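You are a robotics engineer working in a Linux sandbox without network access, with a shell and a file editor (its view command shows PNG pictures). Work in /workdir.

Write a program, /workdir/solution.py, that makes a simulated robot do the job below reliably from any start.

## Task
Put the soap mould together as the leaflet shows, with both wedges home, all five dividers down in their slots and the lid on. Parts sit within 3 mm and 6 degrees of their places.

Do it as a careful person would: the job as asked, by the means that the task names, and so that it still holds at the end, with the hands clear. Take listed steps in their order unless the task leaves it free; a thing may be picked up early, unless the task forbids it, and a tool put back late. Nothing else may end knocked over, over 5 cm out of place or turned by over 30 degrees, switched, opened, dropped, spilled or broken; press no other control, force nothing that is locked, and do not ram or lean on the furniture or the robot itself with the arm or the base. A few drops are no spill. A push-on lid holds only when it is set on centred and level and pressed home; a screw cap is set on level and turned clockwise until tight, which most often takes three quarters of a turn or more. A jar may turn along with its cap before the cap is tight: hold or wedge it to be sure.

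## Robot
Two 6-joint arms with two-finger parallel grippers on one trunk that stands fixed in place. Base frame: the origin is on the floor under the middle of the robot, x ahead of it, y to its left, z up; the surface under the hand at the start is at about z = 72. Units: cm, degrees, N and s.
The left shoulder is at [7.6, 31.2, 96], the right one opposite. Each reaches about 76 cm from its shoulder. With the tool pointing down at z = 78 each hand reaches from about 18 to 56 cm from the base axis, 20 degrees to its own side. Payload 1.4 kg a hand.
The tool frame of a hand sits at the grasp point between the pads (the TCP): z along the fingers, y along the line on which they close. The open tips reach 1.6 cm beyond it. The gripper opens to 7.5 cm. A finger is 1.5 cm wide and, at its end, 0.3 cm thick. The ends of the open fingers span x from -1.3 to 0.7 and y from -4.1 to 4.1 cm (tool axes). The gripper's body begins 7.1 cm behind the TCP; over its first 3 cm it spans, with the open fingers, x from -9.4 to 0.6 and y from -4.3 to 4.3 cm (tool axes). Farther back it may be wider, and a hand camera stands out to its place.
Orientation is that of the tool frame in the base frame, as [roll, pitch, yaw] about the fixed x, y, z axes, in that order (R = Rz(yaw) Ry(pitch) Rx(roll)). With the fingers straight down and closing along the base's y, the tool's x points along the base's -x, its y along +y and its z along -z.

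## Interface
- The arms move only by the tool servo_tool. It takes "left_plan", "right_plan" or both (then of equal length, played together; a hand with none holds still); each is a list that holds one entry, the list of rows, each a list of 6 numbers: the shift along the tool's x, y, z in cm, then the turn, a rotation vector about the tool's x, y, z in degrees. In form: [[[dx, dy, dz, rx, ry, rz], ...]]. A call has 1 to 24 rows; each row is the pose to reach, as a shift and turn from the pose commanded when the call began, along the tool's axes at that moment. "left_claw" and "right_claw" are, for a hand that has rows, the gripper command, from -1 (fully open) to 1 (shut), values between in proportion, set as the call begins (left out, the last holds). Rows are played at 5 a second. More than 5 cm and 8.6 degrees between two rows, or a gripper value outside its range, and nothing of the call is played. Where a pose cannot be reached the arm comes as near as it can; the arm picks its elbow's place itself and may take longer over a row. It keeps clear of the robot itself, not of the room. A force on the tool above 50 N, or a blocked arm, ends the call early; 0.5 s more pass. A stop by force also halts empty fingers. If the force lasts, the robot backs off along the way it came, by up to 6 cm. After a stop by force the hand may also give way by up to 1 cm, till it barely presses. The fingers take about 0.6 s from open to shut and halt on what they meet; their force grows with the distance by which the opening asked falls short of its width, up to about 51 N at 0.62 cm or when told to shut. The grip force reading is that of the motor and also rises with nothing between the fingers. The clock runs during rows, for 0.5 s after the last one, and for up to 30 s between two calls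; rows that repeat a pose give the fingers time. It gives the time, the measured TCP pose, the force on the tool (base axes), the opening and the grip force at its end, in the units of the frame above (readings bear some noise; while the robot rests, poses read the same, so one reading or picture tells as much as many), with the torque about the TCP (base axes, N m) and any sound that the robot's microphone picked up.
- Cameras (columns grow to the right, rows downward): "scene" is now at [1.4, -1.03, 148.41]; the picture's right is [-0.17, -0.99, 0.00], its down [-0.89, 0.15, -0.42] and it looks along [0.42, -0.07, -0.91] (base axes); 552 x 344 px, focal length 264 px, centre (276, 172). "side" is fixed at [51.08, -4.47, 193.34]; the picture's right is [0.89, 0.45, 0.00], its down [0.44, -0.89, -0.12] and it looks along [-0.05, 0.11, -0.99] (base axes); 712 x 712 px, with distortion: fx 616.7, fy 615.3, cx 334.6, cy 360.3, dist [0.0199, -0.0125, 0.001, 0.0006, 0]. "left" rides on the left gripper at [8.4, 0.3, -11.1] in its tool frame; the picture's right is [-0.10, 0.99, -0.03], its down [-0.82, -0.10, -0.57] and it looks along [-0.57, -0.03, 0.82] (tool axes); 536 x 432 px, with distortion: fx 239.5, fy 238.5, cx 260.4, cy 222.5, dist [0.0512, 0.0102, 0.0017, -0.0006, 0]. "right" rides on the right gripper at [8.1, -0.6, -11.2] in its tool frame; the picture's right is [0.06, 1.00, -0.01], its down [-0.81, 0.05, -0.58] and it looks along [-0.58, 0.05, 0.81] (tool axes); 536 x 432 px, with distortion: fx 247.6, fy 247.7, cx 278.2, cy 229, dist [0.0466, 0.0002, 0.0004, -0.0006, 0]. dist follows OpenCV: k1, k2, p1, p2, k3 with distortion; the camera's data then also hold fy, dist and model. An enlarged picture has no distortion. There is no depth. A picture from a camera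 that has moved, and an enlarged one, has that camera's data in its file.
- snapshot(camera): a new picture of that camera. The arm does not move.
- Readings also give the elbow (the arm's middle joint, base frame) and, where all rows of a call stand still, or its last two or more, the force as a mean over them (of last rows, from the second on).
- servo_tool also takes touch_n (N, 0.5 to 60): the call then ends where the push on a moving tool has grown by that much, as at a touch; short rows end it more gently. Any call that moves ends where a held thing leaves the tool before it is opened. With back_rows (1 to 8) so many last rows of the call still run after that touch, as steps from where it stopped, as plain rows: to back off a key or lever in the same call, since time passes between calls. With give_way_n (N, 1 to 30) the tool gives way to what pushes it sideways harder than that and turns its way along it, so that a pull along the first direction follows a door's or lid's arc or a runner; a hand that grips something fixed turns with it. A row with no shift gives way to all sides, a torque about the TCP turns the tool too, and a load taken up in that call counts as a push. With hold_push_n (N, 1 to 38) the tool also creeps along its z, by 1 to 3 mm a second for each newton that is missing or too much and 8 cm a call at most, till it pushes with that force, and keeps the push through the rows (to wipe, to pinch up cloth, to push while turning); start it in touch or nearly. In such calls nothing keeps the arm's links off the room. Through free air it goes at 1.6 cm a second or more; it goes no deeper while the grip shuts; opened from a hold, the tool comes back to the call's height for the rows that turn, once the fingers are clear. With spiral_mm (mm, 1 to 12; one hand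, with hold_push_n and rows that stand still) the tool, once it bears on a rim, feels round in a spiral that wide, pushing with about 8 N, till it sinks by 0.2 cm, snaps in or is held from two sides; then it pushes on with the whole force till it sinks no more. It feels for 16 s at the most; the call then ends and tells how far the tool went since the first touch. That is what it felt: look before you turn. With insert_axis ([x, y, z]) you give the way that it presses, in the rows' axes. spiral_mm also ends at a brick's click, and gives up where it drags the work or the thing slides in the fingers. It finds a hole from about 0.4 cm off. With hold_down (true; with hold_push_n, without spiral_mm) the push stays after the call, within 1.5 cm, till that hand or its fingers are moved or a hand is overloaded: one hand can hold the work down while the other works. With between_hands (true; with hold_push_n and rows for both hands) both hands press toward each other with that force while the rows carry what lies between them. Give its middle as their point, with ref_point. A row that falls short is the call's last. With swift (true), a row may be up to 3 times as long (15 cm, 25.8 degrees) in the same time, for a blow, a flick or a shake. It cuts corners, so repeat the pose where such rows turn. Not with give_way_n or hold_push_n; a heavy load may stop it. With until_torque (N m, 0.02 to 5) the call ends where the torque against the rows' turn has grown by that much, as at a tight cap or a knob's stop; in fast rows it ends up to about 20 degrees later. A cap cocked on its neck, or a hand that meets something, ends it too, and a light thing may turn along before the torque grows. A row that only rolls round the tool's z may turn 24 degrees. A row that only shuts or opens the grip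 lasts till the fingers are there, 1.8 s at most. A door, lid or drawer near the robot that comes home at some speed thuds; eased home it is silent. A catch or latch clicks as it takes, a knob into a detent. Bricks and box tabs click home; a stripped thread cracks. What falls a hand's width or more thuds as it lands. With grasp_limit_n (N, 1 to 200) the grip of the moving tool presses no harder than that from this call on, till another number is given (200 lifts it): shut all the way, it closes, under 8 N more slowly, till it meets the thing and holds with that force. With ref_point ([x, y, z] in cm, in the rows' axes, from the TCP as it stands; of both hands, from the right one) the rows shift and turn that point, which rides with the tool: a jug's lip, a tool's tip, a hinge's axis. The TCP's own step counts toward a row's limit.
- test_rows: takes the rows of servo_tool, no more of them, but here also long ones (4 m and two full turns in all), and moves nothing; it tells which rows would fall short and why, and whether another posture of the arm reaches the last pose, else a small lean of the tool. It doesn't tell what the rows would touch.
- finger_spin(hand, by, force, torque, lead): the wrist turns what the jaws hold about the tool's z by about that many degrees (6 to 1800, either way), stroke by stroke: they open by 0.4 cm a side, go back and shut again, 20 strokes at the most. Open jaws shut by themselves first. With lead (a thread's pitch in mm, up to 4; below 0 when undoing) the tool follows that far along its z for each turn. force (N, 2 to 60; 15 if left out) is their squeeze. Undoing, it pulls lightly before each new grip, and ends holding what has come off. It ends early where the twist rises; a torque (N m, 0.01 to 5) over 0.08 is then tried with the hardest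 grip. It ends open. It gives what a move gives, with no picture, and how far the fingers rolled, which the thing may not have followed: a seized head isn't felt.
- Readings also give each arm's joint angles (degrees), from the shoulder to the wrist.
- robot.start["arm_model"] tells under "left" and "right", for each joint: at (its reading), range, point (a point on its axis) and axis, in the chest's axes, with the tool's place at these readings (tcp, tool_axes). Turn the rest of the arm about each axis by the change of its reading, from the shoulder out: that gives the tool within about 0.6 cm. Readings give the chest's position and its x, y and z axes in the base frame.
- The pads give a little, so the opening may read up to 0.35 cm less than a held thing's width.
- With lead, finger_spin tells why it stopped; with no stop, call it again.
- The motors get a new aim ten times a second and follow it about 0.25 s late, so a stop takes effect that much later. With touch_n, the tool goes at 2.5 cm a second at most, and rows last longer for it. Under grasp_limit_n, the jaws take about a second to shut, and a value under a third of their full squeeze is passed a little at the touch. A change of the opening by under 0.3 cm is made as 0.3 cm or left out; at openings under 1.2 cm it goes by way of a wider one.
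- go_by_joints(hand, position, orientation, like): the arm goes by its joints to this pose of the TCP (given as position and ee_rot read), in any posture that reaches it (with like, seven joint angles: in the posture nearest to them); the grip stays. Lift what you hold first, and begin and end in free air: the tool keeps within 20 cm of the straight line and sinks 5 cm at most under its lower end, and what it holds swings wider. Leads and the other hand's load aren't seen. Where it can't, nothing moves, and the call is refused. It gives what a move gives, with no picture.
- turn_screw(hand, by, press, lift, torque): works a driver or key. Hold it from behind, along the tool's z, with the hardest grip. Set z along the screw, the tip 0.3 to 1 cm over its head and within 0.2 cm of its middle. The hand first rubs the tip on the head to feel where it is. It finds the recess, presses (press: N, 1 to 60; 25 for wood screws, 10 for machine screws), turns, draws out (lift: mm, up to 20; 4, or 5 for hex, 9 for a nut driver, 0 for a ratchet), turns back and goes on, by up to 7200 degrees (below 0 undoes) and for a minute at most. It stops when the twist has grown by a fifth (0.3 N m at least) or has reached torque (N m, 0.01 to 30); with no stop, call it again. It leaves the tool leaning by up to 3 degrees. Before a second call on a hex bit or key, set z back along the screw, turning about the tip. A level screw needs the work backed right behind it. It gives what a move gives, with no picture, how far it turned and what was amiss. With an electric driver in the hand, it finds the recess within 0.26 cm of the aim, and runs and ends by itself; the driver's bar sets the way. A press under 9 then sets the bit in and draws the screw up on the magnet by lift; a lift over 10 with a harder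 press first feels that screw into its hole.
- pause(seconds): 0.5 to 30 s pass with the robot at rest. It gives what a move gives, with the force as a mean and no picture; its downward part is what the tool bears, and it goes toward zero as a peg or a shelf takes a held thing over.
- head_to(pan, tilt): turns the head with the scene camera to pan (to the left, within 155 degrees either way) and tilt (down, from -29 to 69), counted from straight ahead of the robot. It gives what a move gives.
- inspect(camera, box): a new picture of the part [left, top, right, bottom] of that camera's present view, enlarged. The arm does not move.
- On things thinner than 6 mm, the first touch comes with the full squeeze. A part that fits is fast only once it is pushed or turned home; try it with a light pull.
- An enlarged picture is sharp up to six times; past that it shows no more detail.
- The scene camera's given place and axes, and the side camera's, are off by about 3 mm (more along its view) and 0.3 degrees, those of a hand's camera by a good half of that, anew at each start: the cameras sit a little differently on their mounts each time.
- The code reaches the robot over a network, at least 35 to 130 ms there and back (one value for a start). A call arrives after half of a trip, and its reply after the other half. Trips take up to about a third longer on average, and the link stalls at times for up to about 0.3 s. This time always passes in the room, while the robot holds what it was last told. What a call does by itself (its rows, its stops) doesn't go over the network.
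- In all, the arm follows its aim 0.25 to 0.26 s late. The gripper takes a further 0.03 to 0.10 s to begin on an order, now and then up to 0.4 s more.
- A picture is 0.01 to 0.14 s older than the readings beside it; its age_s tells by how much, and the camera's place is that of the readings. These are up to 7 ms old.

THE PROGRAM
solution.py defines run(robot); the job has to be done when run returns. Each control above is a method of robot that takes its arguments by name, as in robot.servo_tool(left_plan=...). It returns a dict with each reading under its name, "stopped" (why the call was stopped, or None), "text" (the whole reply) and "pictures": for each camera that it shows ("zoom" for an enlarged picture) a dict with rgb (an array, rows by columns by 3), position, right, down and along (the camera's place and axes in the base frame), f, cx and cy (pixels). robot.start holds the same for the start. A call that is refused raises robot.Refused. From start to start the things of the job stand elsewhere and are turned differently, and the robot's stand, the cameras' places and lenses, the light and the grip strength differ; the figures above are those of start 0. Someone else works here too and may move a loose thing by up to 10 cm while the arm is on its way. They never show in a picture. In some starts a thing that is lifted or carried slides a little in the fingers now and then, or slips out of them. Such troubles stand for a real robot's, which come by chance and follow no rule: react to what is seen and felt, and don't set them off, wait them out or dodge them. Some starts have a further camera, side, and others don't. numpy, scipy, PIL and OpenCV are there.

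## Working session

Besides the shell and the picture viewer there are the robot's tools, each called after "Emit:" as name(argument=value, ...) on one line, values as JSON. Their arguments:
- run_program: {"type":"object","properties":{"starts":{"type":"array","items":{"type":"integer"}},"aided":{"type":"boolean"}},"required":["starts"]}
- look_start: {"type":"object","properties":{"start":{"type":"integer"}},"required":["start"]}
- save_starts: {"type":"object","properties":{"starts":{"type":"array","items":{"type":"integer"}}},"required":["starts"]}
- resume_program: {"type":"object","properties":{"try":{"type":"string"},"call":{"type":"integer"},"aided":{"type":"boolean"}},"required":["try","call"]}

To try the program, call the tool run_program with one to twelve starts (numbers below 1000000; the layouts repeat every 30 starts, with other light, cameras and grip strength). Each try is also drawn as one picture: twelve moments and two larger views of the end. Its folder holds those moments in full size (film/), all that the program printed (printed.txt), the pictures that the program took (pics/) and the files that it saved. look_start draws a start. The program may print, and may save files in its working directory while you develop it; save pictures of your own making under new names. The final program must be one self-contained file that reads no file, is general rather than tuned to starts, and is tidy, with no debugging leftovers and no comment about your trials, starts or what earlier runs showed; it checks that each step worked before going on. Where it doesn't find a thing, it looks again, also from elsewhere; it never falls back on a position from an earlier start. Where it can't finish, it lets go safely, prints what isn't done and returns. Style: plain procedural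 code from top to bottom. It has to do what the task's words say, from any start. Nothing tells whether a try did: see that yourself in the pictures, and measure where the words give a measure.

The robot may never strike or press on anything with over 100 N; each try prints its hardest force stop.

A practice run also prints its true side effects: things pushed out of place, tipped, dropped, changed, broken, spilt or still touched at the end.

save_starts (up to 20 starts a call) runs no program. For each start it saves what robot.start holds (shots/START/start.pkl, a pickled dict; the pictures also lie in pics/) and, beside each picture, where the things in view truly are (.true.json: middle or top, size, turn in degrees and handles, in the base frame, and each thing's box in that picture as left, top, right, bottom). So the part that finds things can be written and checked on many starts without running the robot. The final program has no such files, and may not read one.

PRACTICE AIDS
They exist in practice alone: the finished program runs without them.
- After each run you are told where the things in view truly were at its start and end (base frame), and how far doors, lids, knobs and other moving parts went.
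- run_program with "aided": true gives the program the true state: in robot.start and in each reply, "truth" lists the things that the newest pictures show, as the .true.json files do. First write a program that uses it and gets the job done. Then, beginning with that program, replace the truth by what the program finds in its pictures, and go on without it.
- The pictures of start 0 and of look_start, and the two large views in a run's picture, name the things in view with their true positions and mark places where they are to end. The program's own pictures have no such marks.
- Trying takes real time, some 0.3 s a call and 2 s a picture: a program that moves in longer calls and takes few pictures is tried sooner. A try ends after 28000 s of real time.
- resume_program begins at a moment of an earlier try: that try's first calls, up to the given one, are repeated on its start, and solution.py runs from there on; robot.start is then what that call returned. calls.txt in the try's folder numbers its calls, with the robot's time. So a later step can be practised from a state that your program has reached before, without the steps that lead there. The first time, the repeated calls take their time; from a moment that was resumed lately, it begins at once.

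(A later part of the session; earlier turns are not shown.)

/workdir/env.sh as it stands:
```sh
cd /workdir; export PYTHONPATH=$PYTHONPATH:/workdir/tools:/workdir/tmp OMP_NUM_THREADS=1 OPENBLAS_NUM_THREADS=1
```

```bash
. /workdir/env.sh; cd /workdir; cat src/p1_geometry.py src/p2_shapes.py src/p3_kinematics.py src/p4_calibration.py; cat tools/sm.py; nproc; free -g
```

```text
"""Put the soap mould together: sides, end boards, wedges, dividers, lid.

Lengths are in cm, angles in degrees, poses are 4 x 4 matrices. Unless said otherwise they
are in the mould frame: its origin is on the work board under the middle of the mould's
base, x runs along the mould to the robot's right, y away from the robot and z up.

The arms are soft and their readings are off, so every picture is first located on the
edges of the work board. That calibrates the arms, and it lets each part be measured
against its place before it is lowered and checked after it is let go.
"""
import itertools
from types import SimpleNamespace as Record

import cv2
import numpy as np
from numpy.linalg import inv, norm
from scipy import ndimage
from scipy.spatial import ConvexHull, KDTree
from scipy.spatial.transform import Rotation

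X, Y, Z = np.eye(3)
job = Record()


# ---------------------------------------------------------------- poses

def pose(shift=(0, 0, 0), turn=(0, 0, 0)):
    """A pose, or a stack of poses, from shifts and rotation vectors."""
    shift, turn = np.array(np.broadcast_arrays(shift, turn), float)
    result = np.zeros(shift.shape[:-1] + (4, 4))
    axes = Rotation.from_rotvec(turn.reshape(-1, 3), degrees=True).as_matrix()
    result[..., :3, :3] = axes.reshape(shift.shape + (3,))
    result[..., :3, 3] = shift
    result[..., 3, 3] = 1
    return result


def turned(axis, angle):
    return pose(turn=np.multiply.outer(angle, axis))


def twist(step, centre):
    """The motion that turns by step[3:6] about centre and shifts by step[:3]."""
    step = np.asarray(step, float)
    return pose(centre + step[..., :3], step[..., 3:6]) @ pose(-np.asarray(centre))


def difference(a, b):
    """The shift and the turn that lead from pose b to pose a."""
    axes = a[..., :3, :3] @ np.swapaxes(b[..., :3, :3], -1, -2)
    turn = Rotation.from_matrix(axes.reshape(-1, 3, 3)).as_rotvec(degrees=True)
    return np.concatenate([a[..., :3, 3] - b[..., :3, 3], turn.reshape(axes.shape[:-1])], -1)


def moved(frame, points):
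    return points @ np.swapaxes(frame[..., :3, :3], -1, -2) + frame[..., None, :3, 3]


def unit(vectors):
    return vectors / np.maximum(norm(vectors, axis=-1, keepdims=True), 1e-9)


def grid(*ranges):
    return np.array(list(itertools.product(*ranges)), float)


# ---------------------------------------------------------------- shapes, as unions of convex pieces

def span(half, middle=0.0):
    return middle - half, middle + half


def loft(*sections):
    """A convex piece through level rectangles, each given as (x range, y range, z)."""
    return np.vstack([grid(x, y, [z]) for x, y, z in sections])


def mirrored(pieces, axis):
    return pieces + [piece * (1 - 2 * axis) for piece in pieces]


def plate(x, y, half_height, x_tip, y_tip, chamfer):
    return loft((x_tip, y_tip, -half_height), (x, y, chamfer - half_height),
                (x, y, half_height - chamfer), (x_tip, y_tip, half_height))


SLAB_TOP, FLOOR_TOP, POST_TOP, SKIRT = 1.44, 2.586, 4.46, 0.55
END_RACKS = [(-32.88, -11.6, 0), (-27.55, -11.6, 0)]
DIVIDER_RACKS = [(17.386 + 4.063 * i, -13.05, 0) for i in range(5)]
WEDGE_HOLDERS = [(-20.79, -11.125, 0), (-15.48, -11.125, 0)]


def board_pieces():
    """The work board with the mould's base, the racks and the label."""
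    low, high = (SLAB_TOP, FLOOR_TOP), (SLAB_TOP, POST_TOP)
    pieces = [grid(span(39.55), (-21.2, 9.605), (-1.15, 0)), grid(span(7.27), (-20.45, -18.28), (-0.2, 0.03)),
              grid(span(11.6), span(8.19), (0, SLAB_TOP)), grid(span(10.72), (-3.814, 3.842), low),
              grid(span(10.72), (5.276, 7.527), low), grid(span(4.374), (-6.358, -5.255), low)]
    pieces += mirrored([grid((10.72, 11.6), (-6.358, 6.372), low), grid((8.208, 10.72), (-6.358, -5.255), low),
                        grid((4.575, 8.012), (5.276, 7.527), (FLOOR_TOP, POST_TOP)),
                        grid((4.374, 8.208), (-8.0, -6.253), high), grid((4.374, 5.05), (-6.253, -5.255), high),
                        grid((7.526, 8.208), (-6.253, -5.255), high)], X)
    pieces += mirrored(mirrored([grid((11.75, 12.46), (6.6, 9.074), (0, 0.616)),
                                 grid((10.0, 11.75), (8.35, 9.074), (0, 0.616))], X), Y)
    side_rack = mirrored([grid(span(1.143), (0.846, 1.589), (0, 1.455))], Y)
    end_rack = mirrored([grid((0.629, 1.249), span(2.88), (0, 2.0))], X)
    divider_rack = mirrored([grid((0.183, 0.804), span(2.874), (0, 2.066))], X)
    holder = mirrored([grid((1.263, 1.823), span(0.583), (0, 2.97))], X) + [
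        grid(span(1.823), (-2.305, -0.583), (0, 2.97)), grid(span(1.823), (0.583, 1.154), (0, 2.97))]
    for rack, places in ((side_rack, grid(span(7.249, -26.595), (4.349, -1.452), [0])), (end_rack, END_RACKS),
                         (divider_rack, DIVIDER_RACKS), (holder, WEDGE_HOLDERS)):
        pieces += [piece + place for place in places for piece in rack]
    return pieces


def side_pieces():
    """The slots face +y."""
    lands = [plate(x, (0.204, 0.672), 3.083, (x[0], min(x[1], 10.55)), (0.204, 0.57), 0.7)
             for x in ((0.207, 2.587), (3.0, 5.381), (5.795, 8.221), (9.473, 10.63))]
    return [plate(span(10.63), (-0.672, 0.204), 3.083, span(10.55), (-0.59, 0.204), 0.7)] + mirrored(lands, X)


def wedge_pieces():
    """The tongue points down and the head overhangs toward -y."""
    x, tongue = span(1.14), (0.344, 1.28)
    return [grid(x, span(1.28), (0.833, 2.26)),
            loft((x, tongue, 0.833), (x, tongue, -0.17), (span(1.02), (0.7, 1.156), -2.26))]


def lid_pieces():
    """A plate with a skirt that goes round the walls, and a knob."""
    angles = np.arange(16) * np.pi / 8
    knob = [np.array([(radius * np.cos(a), radius * np.sin(a), z) for a in angles for radius, z in rings])
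            for rings in (((1.15, 1.365), (1.15, 3.15)), ((1.38, 3.15), (1.3, 3.9)))]
    skirt = mirrored([grid((10.85, 11.315), span(5.865), (0, SKIRT))], X) + mirrored([grid(span(10.85), (5.42, 5.865), (0, SKIRT))], Y)
    return [grid(span(11.315), span(5.865), (SKIRT, 1.365))] + skirt + knob


def finger_pieces():
    """In the tool frame, with the pad at y = 0."""
    sections = [((-0.6, 0.6), (0, 0.3), 1.6), ((-2.9, 0.6), (0, 0.85), -0.9), ((-5.2, 0.6), (0, 1.9), -3.3),
                ((-9.4, 0.6), (0, 2.5), -5.0), ((-9.4, 0.6), (0, 2.5), -6.8)]
    return [loft(a, b) for a, b in zip(sections, sections[1:])]


def palm_pieces():
    """Slides, motor, camera bracket and camera, in the tool frame."""
    return [grid((-9.4, 0.7), span(4.7), (-8.5, -6)), grid((-8.5, -1.3), span(3.2), (-20, -8.5)),
            grid((-1.3, 7), span(1.5), (-13, -11.6)), grid((7, 10.4), span(2.2), (-13.6, -10.2))]


def inside(planes, points, margin=0.0):
    depth = np.tensordot(points, planes[..., :3], (-1, -1)) + planes[..., 3]
    return (depth.max(-1) < margin).any(-1)


def solid(pieces, step):
    """Bounding planes, points on the edges (rim) and points on the faces (skin) of a union."""
    rng = np.random.default_rng(0)
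    planes, rim, skin = [], [], []
    for corners in pieces:
        hull = ConvexHull(corners)
        faces = np.unique(hull.equations.round(6) + 0.0, axis=0)
        planes.append(faces)
        on_face = np.abs(corners @ faces[:, :3].T + faces[:, 3]) < 1e-3
        for a, b in itertools.combinations(range(len(faces)), 2):
            ends = corners[on_face[:, a] & on_face[:, b]]
            if len(ends) == 2:
                run = ends[1] - ends[0]
                count = max(1, round(norm(run) / step))
                rim += [(ends[0] + run * (i + 0.5) / count, run, faces[a, :3], faces[b, :3]) for i in range(count)]
        for triangle, face in zip(corners[hull.simplices], hull.equations):
            area = norm(np.cross(*(triangle[1:] - triangle[0]))) / 2
            count = int(area / (2 * step) ** 2 + rng.random())
            skin += [(point, face[:3]) for point in rng.dirichlet([1, 1, 1], count) @ triangle]
    planes = np.array([np.resize(faces, (max(map(len, planes)), 4)) for faces in planes])
    rim, skin = np.array(rim), np.array(skin)
    # An edge of a piece is an edge of the union if none or two of the three sectors beside it are filled.
    points, _, a, b = rim.transpose(1, 0, 2)
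    cosine = (a * b).sum(1, keepdims=True)
    sectors = (a - unit(b - cosine * a), b - unit(a - cosine * b), a + b)
    rim = rng.permutation(rim[sum(inside(planes, points + 0.01 * s) for s in sectors) % 2 == 0])
    skin = rng.permutation(skin[~inside(planes, skin[:, 0] + 0.01 * skin[:, 1])])
    return Record(pieces=pieces, planes=planes, rim=rim[:, 0], runs=rim[:, 1], flanks=rim[:, 2:],
                  skin=skin[:, 0], facing=skin[:, 1])


def stretch(shape, scale):
    shape.pieces = [piece * scale for piece in shape.pieces]
    shape.planes = shape.planes / np.append(scale, 1)
    shape.rim, shape.skin = shape.rim * scale, shape.skin * scale


def make_shapes():
    job.shapes = {
        "board": solid(board_pieces(), 0.5),
        "side": solid(side_pieces(), 0.35),
        "end board": solid([plate(span(4.29), span(0.576), 2.52, span(4.1), span(0.49), 0.33)], 0.3),
        "divider": solid([plate(span(4.3), span(0.14), 2.52, span(4.13), span(0.09), 0.4)], 0.3),
        "wedge": solid(wedge_pieces(), 0.2),
        "lid": solid(lid_pieces(), 0.6),
    }
    job.scale = np.ones(3)
    job.fingers = [solid([piece * [1, side, 1] for piece in finger_pieces()], 0.5) for side in (-1, 1)]
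    job.palm = solid(palm_pieces(), 1.5)
    job.links = [solid([grid(span(4), span(4), (-3, length + 3))], 4) for length in (UPPER_ARM, FOREARM, WRIST)]


def hand_bodies(tool, opening):
    """A body is a shape with its pose."""
    fingers = [(shape, tool @ pose(side * opening / 2 * Y)) for shape, side in zip(job.fingers, (-1, 1))]
    return fingers + [(job.palm, tool)]


def body(part):
    return job.shapes[part.kind], part.pose


def scenery(*left_out):
    """The board and all known parts but the given ones."""
    parts = [part for part in job.parts if not any(part is other for other in left_out)]
    return [(job.shapes["board"], np.eye(4))] + [body(part) for part in parts]


# ---------------------------------------------------------------- arm kinematics

UPPER_ARM, FOREARM, WRIST = 26.4, 25.23, 7.4
TOOL_FROM_WRIST = np.array([4.4, 0, 16.63])
# Azimuth, shoulder, bend of the elbow, and the wrist's pitch, yaw and roll.
JOINT_LOW = np.array([-70, -60, 12, -88, -88, -118])
JOINT_HIGH = np.array([70, 116, 150, 88, 88, 118])


def link_frames(arm, joints):
    """Upper arm, forearm, wrist and tool in the robot's frame."""
    q = np.moveaxis(joints, -1, 0)
    upper = pose(arm.shoulder) @ turned(Z, q[0]) @ pose(2 * X) @ turned(Y, q[1])
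    fore = upper @ pose(UPPER_ARM * Z) @ turned(Y, q[2])
    wrist = fore @ pose(FOREARM * Z) @ turned(Y, q[3] + 13.76)
    tool = wrist @ pose(WRIST * Z) @ turned(X, -q[4]) @ turned(Z, q[5]) @ pose(TOOL_FROM_WRIST)
    return upper, fore, wrist, tool


def forward(arm, joints):
    return link_frames(arm, joints)[-1]


def inverse(arm, tool):
    """Joint angles for tool poses in the robot's frame; out of reach the elbow's bend is 0."""
    z = tool[..., :3, 2]
    wrist = tool[..., :3, 3] - tool[..., :3, :3] @ TOOL_FROM_WRIST - arm.shoulder
    ahead = unit(wrist * [1, 1, 0])
    across = np.cross(Z, ahead)
    yaw = (z * across).sum(-1)
    link = unit(z - yaw[..., None] * across)
    end = wrist - WRIST * link
    out, up = (end * ahead).sum(-1) - 2, end[..., 2]
    cosine = (out ** 2 + up ** 2 - UPPER_ARM ** 2 - FOREARM ** 2) / (2 * UPPER_ARM * FOREARM)
    bend = np.arccos(np.clip(cosine, -1, 1))
    shoulder = np.arctan2(out, up) - np.arctan2(FOREARM * np.sin(bend), UPPER_ARM + FOREARM * np.cos(bend))
    pitch = np.arctan2(-link[..., 2], (link * ahead).sum(-1)) + np.radians(90 - 13.76) - shoulder - bend
    unrolled = np.cross(across, link)
    x = tool[..., :3, 0]
    roll = np.arctan2((np.cross(unrolled, x) * z).sum(-1), (unrolled * x).sum(-1))
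    azimuth = np.arctan2(wrist[..., 1], wrist[..., 0])
    return np.degrees(np.stack([azimuth, shoulder, bend, pitch, np.arcsin(np.clip(yaw, -1, 1)), roll], -1))


# ---------------------------------------------------------------- calibration
# job.model holds: the mould frame's place and yaw in the robot's frame, an error of the shapes'
# scale, the scene camera's error, and for each arm its joint offsets, joint gains and camera error.

ARM_SPREAD = [3.0] * 6 + [0.018] * 6 + [0.08] * 3 + [0.17] * 3
MODEL_SPREAD = np.array([1e3] * 4 + [0.03] + [0.3, 0.3, 0.6, 0.3, 0.3, 0.3] + 2 * ARM_SPREAD)
USUAL_JOINTS = np.array([0, 40, 65, 40, 0, 0])


def mould_frame(model):
    return pose(model[..., :3], model[..., 3:4] * Z)


def joint_errors(arm, joints, model):
    terms = model[..., arm.terms]
    return terms[..., :6] + terms[..., 6:12] * (joints - USUAL_JOINTS)


def tool_at(arm, joints, model=None):
    """Where the tool truly is when the joints read like this."""
    model = job.model if model is None else model
    return inv(mould_frame(model)) @ forward(arm, joints + joint_errors(arm, joints, model))


def joints_for(arm, tool):
    """What the joints read when the tool truly is here."""
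    true = inverse(arm, mould_frame(job.model) @ tool)
    return true - joint_errors(arm, true, job.model)


def camera_at(camera, reading, model):
    if camera == "scene":
        return inv(mould_frame(model)) @ reading @ pose(model[..., 5:8], model[..., 8:11])
    arm = job.arms[camera]
    error = model[..., arm.terms][..., 12:]
    return tool_at(arm, reading, model) @ arm.mount @ pose(error[..., :3], error[..., 3:])


def calibrate():
    """Fit job.model to all camera poses that were measured on the board."""
    for _ in range(3):
        models = job.model + np.vstack([0 * job.model, 1e-4 * np.eye(len(job.model))])[:, None]
        errors = []
        for fix in job.fixes:
            measured = pose(fix.pose[:3, 3] * models[..., 4:5]) @ fix.pose
            ahead = pose(fix.depth * Z)
            error = difference(camera_at(fix.camera, fix.reading, models) @ ahead, measured @ ahead)[:, 0]
            error /= [0.06 + 0.003 * fix.depth] * 3 + [0.25] * 3
            errors.append(error / (1 + (error[0] ** 2).sum() / 25) ** 0.25)
        errors = np.hstack(errors + [models[:, 0] / MODEL_SPREAD])
        job.model = job.model - np.linalg.lstsq((errors[1:] - errors[0]).T / 1e-4, errors[0], rcond=None)[0]


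def rescale(views, taller):
    """Give the shapes the scale that calibration found, and stretch them upward."""
    factor = 1 + job.model[4]
    job.model[4] = 0
    scale = factor * np.array([1, 1, 1 + taller])
    job.scale = job.scale * scale
    for shape in job.shapes.values():
        stretch(shape, scale)
    for item in job.fixes + job.parts + views:
        item.pose = pose(item.pose[:3, 3] * (factor - 1)) @ item.pose


def tool_now(arm):
    """arm.trim is what the hand's last picture showed beyond the calibration."""
    return arm.trim @ tool_at(arm, arm.joints)


"""one line a run"""
import sys,re
for d in sys.argv[1:]:
    o=[]
    for l in open(d+'/dbg.txt'):
        w=l.split('] ',1)[-1].split()
        if not w: continue
        if w[0]=='PICK': m=re.search(r'lean (\S+) (\S+)',l);o.append(' '+w[1][0]+('L' if 'left' in w else 'R')+('(%d,%d)'%(abs(float(m[1])),abs(float(m[2]))) if float(m[1]) or float(m[2]) else ''))
        elif w[0]=='picked' and w[1]=='False': o.append('!pick')
        elif w[0]=='sink': o.append('x' if w[1]=='False' else '~'*(int(w[2])-1))
        elif w[0]=='line_up' and w[1]=='False': o.append('!line')
        elif w[0]=='FILLED': o.append('.')
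        elif w[0] in('FAILED','SEARCH','STOPPED','TEXT','Traceback','ASIDE','HANDOVER','PUSH'): o.append('<%s@%s>'%(w[0] if w[0]!='TEXT' else [k for k in('thud','click','crack','short') if k in l][0],l[1:].split()[0]))
    print(d.split('/')[-1],''.join(o),re.search(r'\[.*?\]',l)[0])
1
               total        used        free      shared  buff/cache   available
Mem:               3           0           3           0           0           3
Swap:              0           0           0
```

```bash
. /workdir/env.sh; cd /workdir; cat tools/lg.sh; cat tools/dv.py; grep -v "locate" runs/016_start31/dbg.txt | awk -F'[][ ]' '$2>=225 && $2<=420' | cut -c1-170
```

```text
#!/bin/bash
# lg.sh run_start from to
grep -v '  locate' /workdir/runs/${1/_/_start}/dbg.txt | awk -v a=$2 -v b=$3 '{n=substr($1,2)+0; if(n>=a&&n<=b) print}' | sed -E 's/ t[0-9]+ c[0-9]+ w[0-9]+//; s/ +/ /g; s/TEXT.*\(row/TEXT (row/; s/(left|right) joints allow.*//; s/\b0\./\./g' | cut -c1-190
"""offline helpers: load a run's log and views"""
import glob,pickle,sys,time
from sol import *
import sol
sol._D.out=sys.stdout
def load(run):
    if not run.startswith('/'): run='/workdir/runs/'+run.replace('_','_start') if 'start' not in run else '/workdir/runs/'+run
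    L=pickle.load(open(run+'/log.pkl','rb'));job.board_colour={};vars(job).update(vars(L.job))
    for a in job.arms.values(): a.setbacks=[];a.held=None
    L.files=sorted(glob.glob(run+'/pics/*_zoom.png'),key=lambda f:int(f.split('/')[-1].split('_')[0]));L.run=run
    return L
def view(L,n):
    v=[v for v in L.views if v.npic==n][0];v.rgb=cv2.imread(L.files[n-1-len(L.views)])[...,::-1].copy()
    v.image=np.log(cv2.GaussianBlur(v.rgb.astype(np.float32),(0,0),.8)+20);v.tints={};return v
def overlay(v,parts=None,z=2,robot=False):
    im=cv2.resize((255*(v.rgb/255.)**.8).astype(np.uint8),None,fx=z,fy=z,interpolation=cv2.INTER_CUBIC)
    parts=getattr(v,'parts',[]) if parts is None else parts
    B=[(job.shapes['board'],np.eye(4))]+[(job.shapes[k],p) for k,p in parts]
    for i,b in enumerate(B):
        for p in project(v,outline(v,[b],B,9999)[0]): cv2.circle(im,tuple(np.rint(((p+.5)*z-.5)*16).astype(int).tolist()),10,(0,255,0) if i==0 else(0,120,255),-1,cv2.LINE_AA,4)
    if robot:
        for s,f in v.robot:
            P=project(v,moved(v.pose@f,s.rim))
            for p in P[in_frame(v,P)]: cv2.circle(im,tuple(np.rint(((p+.5)*z-.5)*16).astype(int).tolist()),10,(255,0,255),-1,cv2.LINE_AA,4)
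    cv2.putText(im,'%d %s %.2f'%(v.npic,v.camera,getattr(v,'share',0)),(4,18),0,.6,(255,255,0),2)
    return im
def sheet(ims,cols,out='/workdir/tmp/a.png'):
    H=max(i.shape[0] for i in ims);W=max(i.shape[1] for i in ims);M=np.zeros((-(-len(ims)//cols)*H,cols*W,3),np.uint8)
    for k,i in enumerate(ims): M[k//cols*H:k//cols*H+i.shape[0],k%cols*W:k%cols*W+i.shape[1]]=i
    cv2.imwrite(out,M[...,::-1])
if __name__=='__main__':
    L=load(sys.argv[1]);z=float(sys.argv[2]);ns=sys.argv[3:]
    sheet([overlay(view(L,int(n.strip('r'))),z=z) if n[-1]!='r' else cv2.resize(view(L,int(n[:-1])).rgb,None,fx=z,fy=z) for n in ns],min(len(ns),int(3.1/z)))
KN={'slotted side':'side','end board':'end board','divider':'divider','wedge':'wedge','mould lid':'lid'}
def truth(L,tr=None):
    """true parts as (kind, centre in mould frame, yaw, tilt)"""
    al=[t for _,_,r in L.log for t in r.get('truth') or []];b=[t for t in al if t['name']=='mould base'][0]
    yaw=b['yaw'];k=b['size'][0]/23.2;c=np.r_[b['centre'][:2],b['foot_top_z'][0]]
    d=np.mean([t['centre'] for t in L.log[0][2]['truth'] if t['name']=='slotted side'],0)-c;y2=np.degrees(np.arctan2(d[1],d[0])-np.arctan2(1.45,-26.6))
    if abs(y2-yaw)<.7: yaw=y2
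    I=inv(pose(c,yaw*Z))
    return [(KN[t['name']],moved(I,np.array([t['centre']]))[0],(t['yaw']-yaw+180)%360-180,t.get('tilt',0)) for t in(tr or L.log[0][2]['truth']) if t['name'] in KN]
def reshape():
    sc=job.scale;make_shapes();job.scale=sc
    for s in job.shapes.values(): stretch(s,sc)
[226 p102 t308 c85 w484]  line_up True 1 [ 0.1   0.03 -0.18  0.01 -0.01 -0.  ]
[227 p102 t310 c85 w487]  sink True 1 -0.07 [0.0, 0.0, 0.2]
[228 p102 t312 c85 w491]  sink True 1 -0.05 [0.5, 0.2, -0.2]
[229 p102 t314 c85 w496]  sink True 1 0.38 [-1.4, -0.4, 2.3]
[232 p105 t314 c86 w500]  track end board True 0.65 [ 0.02 -0.03  0.09 -0.92 -0.11  0.08] [103, 104, 105]
[232 p105 t314 c86 w500]  misfit end board [0.09 0.12 1.14]
[232 p105 t314 c86 w500]  insert True 1.07 hold [ 0.05  0.01 -0.23  0.94 -0.01 -0.36]
[238 p108 t319 c86 w507]  track end board True 0.88 [ 0.01  0.04 -0.07  0.15  0.73 -0.08] [106, 107, 108]
[238 p108 t319 c86 w507] FILLED end board [0.05 0.05 0.42]
[239 p108 t328 c91 w517] PICK wedge left [-18.5   -5.63   1.1 ] w 1.45 slack 0.69 cost 37.23 lean 0.0 0 to [  3.   -13.     1.27]
[244 p111 t333 c91 w523]  track wedge True 0.92 [-0.03  0.02  0.   -0.45 -0.57 -0.19] [109, 110, 111]
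[244 p111 t333 c91 w523]  line_up True 3 [-0.16  0.06  0.05 -0.02 -0.23  0.13]
[250 p111 t342 c91 w536]  picked True 1.45
[250 p111 t342 c91 w536]  INSERT left 0 [  3.   -13.     1.27]
[256 p114 t349 c93 w550]  track wedge True 0.73 [-0.06  0.05 -0.08  0.5  -0.38  2.77] [112, 113, 114]
[258 p115 t352 c93 w554]  line_up True 4 [ 0.02 -0.3  -0.05 -0.18  0.16  0.02]
[259 p115 t354 c93 w556] TEXT ached as far as the arm can: row 1 (row 1: the arm would meet the robot's body; short by 0.6 cm and 0.0 degrees) right_position: [32.07, -33
[259 p115 t354 c93 w556]  insert False 1.45 hold [-0.02 -0.1  -0.02 -0.58  2.77  0.24]
[262 p118 t354 c94 w558]  track wedge True 0.83 [-0.02 -0.01 -0.03 -0.04 -0.54  0.16] [116, 117, 118]
[265 p121 t354 c96 w563]  INSERT left 0 [  9.   -17.     1.13]
[270 p124 t364 c97 w577]  track wedge True 0.8 [-0.08 -0.1   0.05  0.88  1.77 -3.29] [122, 123, 124]
[272 p125 t366 c97 w580]  line_up True 4 [ 0.1  -0.02  0.02  0.04  0.14 -0.45]
[275 p126 t369 c97 w584]  line_up True 1 [ 0.02  0.03  0.08  0.04 -0.03 -0.11]
[276 p126 t370 c97 w587]  sink True 1 0.42 [1.1, -1.5, -0.5]
[276 p126 t370 c97 w587]  insert True 1.45 hold [-0.01  0.07 -0.1   1.17 -3.26  1.65]
[281 p129 t373 c98 w591]  track wedge True 0.9 [ 0.06 -0.02 -0.04 -0.37  0.45  0.29] [127, 128, 129]
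[283 p129 t381 c100 w599] PICK wedge right [  9.24 -17.     1.16] w 1.45 slack 0.66 cost 30.3 lean 0.0 0 to [  3.   -13.     1.27]
[287 p131 t388 c101 w606]  track wedge True 0.83 [ 0.    0.    0.01 -0.2  -0.17 -0.21] [130, 131]
[289 p132 t390 c101 w608]  line_up True 3 [ 0.07 -0.12  0.07  0.01 -0.11  0.37]
[293 p132 t396 c101 w615]  picked False 2.08
[295 p134 t396 c101 w616]  track wedge True 0.85 [-0.03  0.27  0.07  0.11 -0.6   0.17] [133, 134]
[295 p134 t396 c103 w618] PICK wedge right [  9.35 -17.26   1.18] w 1.45 slack 0.66 cost 34.27 lean 0.0 0 to [  3.   -13.     1.27]
[299 p136 t401 c103 w624]  track wedge True 0.83 [ 0.02 -0.01 -0.02  0.04  0.14 -0.32] [135, 136]
[301 p137 t403 c104 w625]  line_up True 3 [ 0.02  0.02 -0.19  0.49  0.01 -0.19]
[305 p137 t409 c104 w633]  picked False 2.08
[307 p139 t409 c104 w634]  track wedge True 0.89 [-0.04  0.55  0.11  0.17 -0.45  0.85] [138, 139]
[307 p139 t409 c106 w636] PICK wedge right [  9.63 -17.74   1.2 ] w 2.55 slack 1.19 cost 41.96 lean 0.0 0 to [  9.   -17.     1.13]
[311 p141 t417 c106 w643]  track wedge True 0.94 [ 0.05 -0.    0.    0.53  1.65  1.39] [140, 141]
[313 p142 t419 c106 w645]  line_up True 3 [-0.09 -0.08  0.07  0.17  0.15  0.1 ]
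[319 p142 t427 c106 w657]  picked True 2.54
[319 p142 t427 c106 w657]  INSERT right 0 [  9.   -17.     1.13]
[323 p144 t432 c107 w666]  track wedge True 0.98 [ 0.09  0.02 -0.03  0.27 -0.67 -0.7 ] [143, 144]
[323 p144 t432 c107 w666]  line_up True 2 [ 0.14  0.35 -0.27  0.8  -0.16  0.01]
[326 p145 t434 c107 w670]  line_up True 1 [-0.08 -0.08  0.   -0.15 -0.22  0.04]
[327 p145 t436 c107 w673]  sink True 1 0.33 [0.2, -0.4, 6.3]
[327 p145 t436 c107 w673]  insert True 2.54 hold [-0.04 -0.03  0.07 -0.7   0.67  0.27]
[331 p147 t440 c107 w677]  track wedge True 0.89 [ 0.07 -0.07  0.12  0.4   0.67  0.57] [146, 147]
[331 p147 t440 c109 w679] PICK wedge right [  9.   -17.21   1.04] w 1.45 slack 1.18 cost 29.63 lean 0.0 0 to [  3.   -13.     1.27]
[335 p149 t448 c110 w687]  track wedge True 0.95 [-0.17 -0.    0.11 -0.44 -1.55 -0.32] [148]
[337 p150 t450 c110 w689]  line_up True 3 [-0.14 -0.04 -0.    0.17  0.08 -0.15]
[343 p150 t459 c110 w703]  picked True 1.47
[343 p150 t459 c110 w703]  INSERT right 0 [  3.   -13.     1.27]
[348 p153 t465 c111 w715]  track wedge True 0.91 [-0.26  0.11  0.02  0.55  0.16  0.53] [151, 152, 153]
[350 p154 t467 c111 w718]  line_up True 4 [ 0.03 -0.01 -0.09  0.05  0.24 -0.05]
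[355 p157 t470 c111 w724]  track wedge True 0.9 [-0.01  0.    0.    0.06  0.12  0.12] [155, 156, 157]
[355 p157 t470 c111 w724]  line_up True 3 [-0.12  0.08  0.16  0.27  0.23  0.11]
[356 p157 t472 c111 w727]  sink True 1 0.31 [-0.8, 0.0, 1.9]
[356 p157 t472 c111 w727]  insert True 1.45 hold [ 0.2   0.02 -0.17 -0.06  0.66  0.66]
[361 p160 t475 c112 w731]  track wedge True 0.91 [ 0.1   0.04  0.08  0.86 -0.32  1.  ] [158, 159, 160]
[361 p160 t475 c112 w732] PICK wedge right [  2.84 -12.84   1.22] w 2.27 slack 1.4 cost 6.47 lean 0.0 0.0 to [-6.26 -6.49  3.77]
[366 p163 t482 c113 w739]  track wedge True 0.75 [-0.05  0.08  0.01 -0.93 -0.26  0.13] [161, 162, 163]
[368 p164 t484 c113 w741]  line_up True 4 [ 0.06 -0.13 -0.03  0.28 -0.09  0.15]
[373 p164 t492 c113 w750]  picked True 2.23
[373 p164 t492 c113 w750]  INSERT right 0.0 [-6.26 -6.49  3.77]
[379 p167 t500 c113 w763]  track wedge True 0.94 [-0.04 -0.15 -0.03  0.65 -0.48  0.1 ] [165, 166, 167]
[379 p167 t500 c113 w763]  line_up True 3 [-0.44 -0.31 -0.43  0.48 -1.7   1.32]
[386 p170 t507 c114 w773]  line_up True 3 [ 0.02  0.1  -0.14  0.3   0.29 -0.03]
[387 p170 t509 c114 w775]  sink True 1 0.04 [0.2, -0.9, 1.0]
[388 p170 t511 c114 w779]  sink True 1 0.45 [-3.3, -3.0, 5.2]
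[391 p173 t511 c115 w782]  track wedge True 0.71 [-0.01 -0.08  0.01  0.45 -0.44  1.47] [171, 172, 173]
[391 p173 t511 c115 w782]  misfit wedge [0.1  0.07 1.76]
[391 p173 t511 c115 w782]  insert True 2.23 hold [ 0.16  0.05 -0.23 -1.1  -1.09 -1.46]
[396 p176 t515 c115 w790]  track wedge True 0.79 [ 0.01  0.06 -0.01  0.57 -0.65  0.29] [174, 175, 176]
[396 p176 t515 c115 w790] FILLED wedge [0.1  0.06 2.52]
[397 p176 t522 c117 w798] PICK wedge left [ -9.05 -12.28   1.1 ] w 2.55 slack 1.4 cost 39.71 lean 0.0 0 to [ -3.   -17.     1.13]
[402 p179 t529 c118 w805]  track wedge True 0.89 [-0.01  0.   -0.01  0.19  0.75  0.  ] [177, 178, 179]
[404 p180 t531 c118 w807]  line_up True 4 [-0.07  0.1   0.11 -0.01 -0.06 -0.06]
[410 p180 t540 c118 w820]  picked True 2.52
[410 p180 t540 c118 w820]  INSERT left 0 [ -3.   -17.     1.13]
[415 p183 t546 c119 w830]  track wedge True 0.93 [-0.13  0.11  0.02  0.43 -1.35 -0.06] [181, 182, 183]
[415 p183 t546 c119 w830]  line_up True 3 [ 0.13  0.13  0.16  0.35 -1.41  0.39]
[418 p184 t549 c119 w834]  line_up True 1 [-0.17  0.02 -0.21  0.38 -0.12  0.19]
[419 p184 t550 c119 w837]  sink True 1 0.37 [0.7, 0.5, 3.5]
[419 p184 t550 c119 w837]  insert True 2.52 hold [-0.03 -0.1  -0.17  0.    1.35  0.44]
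```

```bash
. /workdir/env.sh; cd /workdir; tools/lg.sh 016_47 360 545 | grep -v "line_up True\|sink True"
```

```text
[364 p154] track divider True .6 [ . -.08 -.04 2.48 -.07 .04] [152, 153, 154]
[373 p155] picked False 1.07
[376 p158] track divider True .66 [.08 .24 .03 .44 .28 .8 ] [156, 157, 158]
[376 p158] misfit divider [ .09 .05 14.17]
[376 p158] PICK divider left [-4.84 -.05 5.56] w .28 slack .93 cost 6.87 lean .0 .0 to [-5.51 .01 5.51]
[381 p161] track divider True .63 [-.24 -.03 -.01 .19 .15 . ] [159, 160, 161]
[388 p161] picked False 1.25
[391 p164] track divider True .71 [ -.06 -.7 . -11.7 -.04 -.27] [162, 163, 164]
[391 p164] FILLED divider [.28 .13 2.69]
[391 p164] PICK divider left [ 21.09 -12.84 2.79] w .28 slack 1.4 cost 13.48 lean .0 .0 to [-2.76 .01 5.51]
[396 p167] track divider True .61 [-.02 .01 -.07 .77 -.07 .45] [165, 166, 167]
[400 p170] track divider True .56 [-.01 -.01 -. -.09 -.14 -.1 ] [168, 169, 170]
[406 p170] picked True .2
[406 p170] INSERT left .0 [-2.76 .01 5.51]
[411 p173] track divider True .84 [ .11 -.03 .98 -.35 -.43 .14] [171, 172, 173]
[422 p178] track divider True .97 [-.07 .05 . -1.54 .2 .2 ] [176, 177, 178]
[422 p178] misfit divider [.2 .03 1.69]
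[422 p178] insert True .2 hold [-.79 .09 -.57 .88 -.23 -1.7 ]
[428 p181] track divider True .65 [-.07 -.23 -.04 -.16 -1.45 -1.93] [179, 180, 181]
[428 p181] FILLED divider [.09 . 2.58]
[429 p181] PICK divider right [ 31.7 -14.08 2.75] w .28 slack 1.4 cost 15.07 lean .0 .0 to [-.01 .01 5.51]
[434 p184] track divider True .74 [-. -.04 -. 1.02 .32 .12] [182, 183, 184]
[442 p185] picked True .2
[442 p185] INSERT right .0 [-.01 .01 5.51]
[447 p188] track divider True .82 [-.03 -.02 -.22 -.61 -.06 .06] [186, 187, 188]
[462 p195] track divider True .55 [-. .02 .02 -1.3 .41 -.33] [193, 194, 195]
[462 p195] misfit divider [.26 .09 1.53]
[462 p195] insert True .2 hold [ .17 -.06 .12 -.72 -.35 1.78]
[468 p198] track divider True .88 [ .04 -. -.08 -3.63 -.05 .31] [196, 197, 198]
[468 p198] misfit divider [.38 .18 5.11]
[468 p198] misfit divider [.38 .18 5.11]
[468 p198] PUSH [.38 .09 7.95] [-. -. -2.]
[480 p203] track divider True .76 [-.19 -.09 .12 5.51 .54 .37] [201, 202, 203]
[480 p203] FILLED divider [.26 .05 .55]
[481 p203] PICK divider right [ 27.13 -12.53 2.75] w .28 slack .78 cost 15.23 lean .0 .0 to [2.74 .01 5.51]
[487 p206] track divider True .66 [ .02 -.04 .01 1.2 -.19 -.02] [204, 205, 206]
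[497 p208] picked True .2
[497 p208] INSERT right .0 [2.74 .01 5.51]
[502 p211] track divider True .82 [ .02 -.03 -.1 -.54 .34 -.11] [209, 210, 211]
[515 p217] track divider True .64 [ -.2 -2. 1.29 -3.79 -22.73 -38.9 ] [215, 216, 217]
[521 p220] track divider True .81 [-1.51 1.64 -.82 2.04 23.06 38.12] [218, 219, 220]
[521 p220] line_up False 3 [-1.36 1.66 -.93 2.66 22.36 37.04]
[521 p220] insert False .2 hold [ .09 -.03 -.04 .1 -1.13 2.22]
[524 p223] track divider True .81 [-.01 -.02 -. .12 .05 .24] [221, 222, 223]
[527 p226] track divider True .43 [-.03 .18 .12 -1.04 .48 2.12] [224, 225, 226]
[527 p226] misfit divider [.14 .12 2.74]
[527 p226] track divider True .58 [ .39 .05 -.27 -13.97 2.67 3.57] [224, 225, 226]
[527 p226] misfit divider [ .57 .4 12.34]
[527 p226] INSERT right 0 [ 9. -17. 2.65]
[532 p229] track divider True .61 [-.14 .04 -.06 1.06 -.66 .21] [227, 228, 229]
[536 p230] insert True .2 hold [-.04 -.01 .16 .35 .67 -1.02]
[541 p233] track divider False .61 [ . -. . . . .] [231, 232, 233]
[541 p233] forget divider [ 8.77 -16.71 2.83]
[541 p233] SEARCH divider [ 8.77 -16.71 2.83]
```

```bash
. /workdir/env.sh; cd /workdir; ls runs/016_start47/pics | wc -l; ls runs/016_start47/pics | head -3; tools/lg.sh 016_47 335 364 | grep -v "line_up True\|sink True"; grep locate runs/016_start47/dbg.txt | awk '{n=$9+0; if(n>=149&&n<=164 || n>=215&&n<=226) print}' | cut -c1-150
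```

```text
754
000_left.json
000_left.png
000_right.json
[337 p140] picked True .2
[337 p140] INSERT left .0 [-5.51 .01 5.51]
[342 p143] track divider True .79 [ .02 .02 .33 .48 -.05 .15] [141, 142, 143]
[353 p148] track divider True .68 [-.03 -.1 .09 -3.41 -.41 -.4 ] [146, 147, 148]
[353 p148] misfit divider [.15 .02 3.17]
[353 p148] insert True .2 hold [-.32 .01 -.29 -1.89 .47 2.26]
[359 p151] track divider True .64 [ .1 .62 .04 14.4 .12 .44] [149, 150, 151]
[359 p151] misfit divider [ .05 .02 11.24]
[359 p151] misfit divider [ .05 .02 11.24]
[359 p151] PICK divider left [-5. .04 5.53] w .28 slack .78 cost 3.04 lean .0 .0 to [-5.51 .01 5.51]
[364 p154] track divider True .6 [ . -.08 -.04 2.48 -.07 .04] [152, 153, 154]
```

```bash
. /workdir/env.sh; cd /workdir; python tools/dv.py 016_47 1 149 150 151 149r 150r 151r 215 216 217
```

```text
(no output)
```

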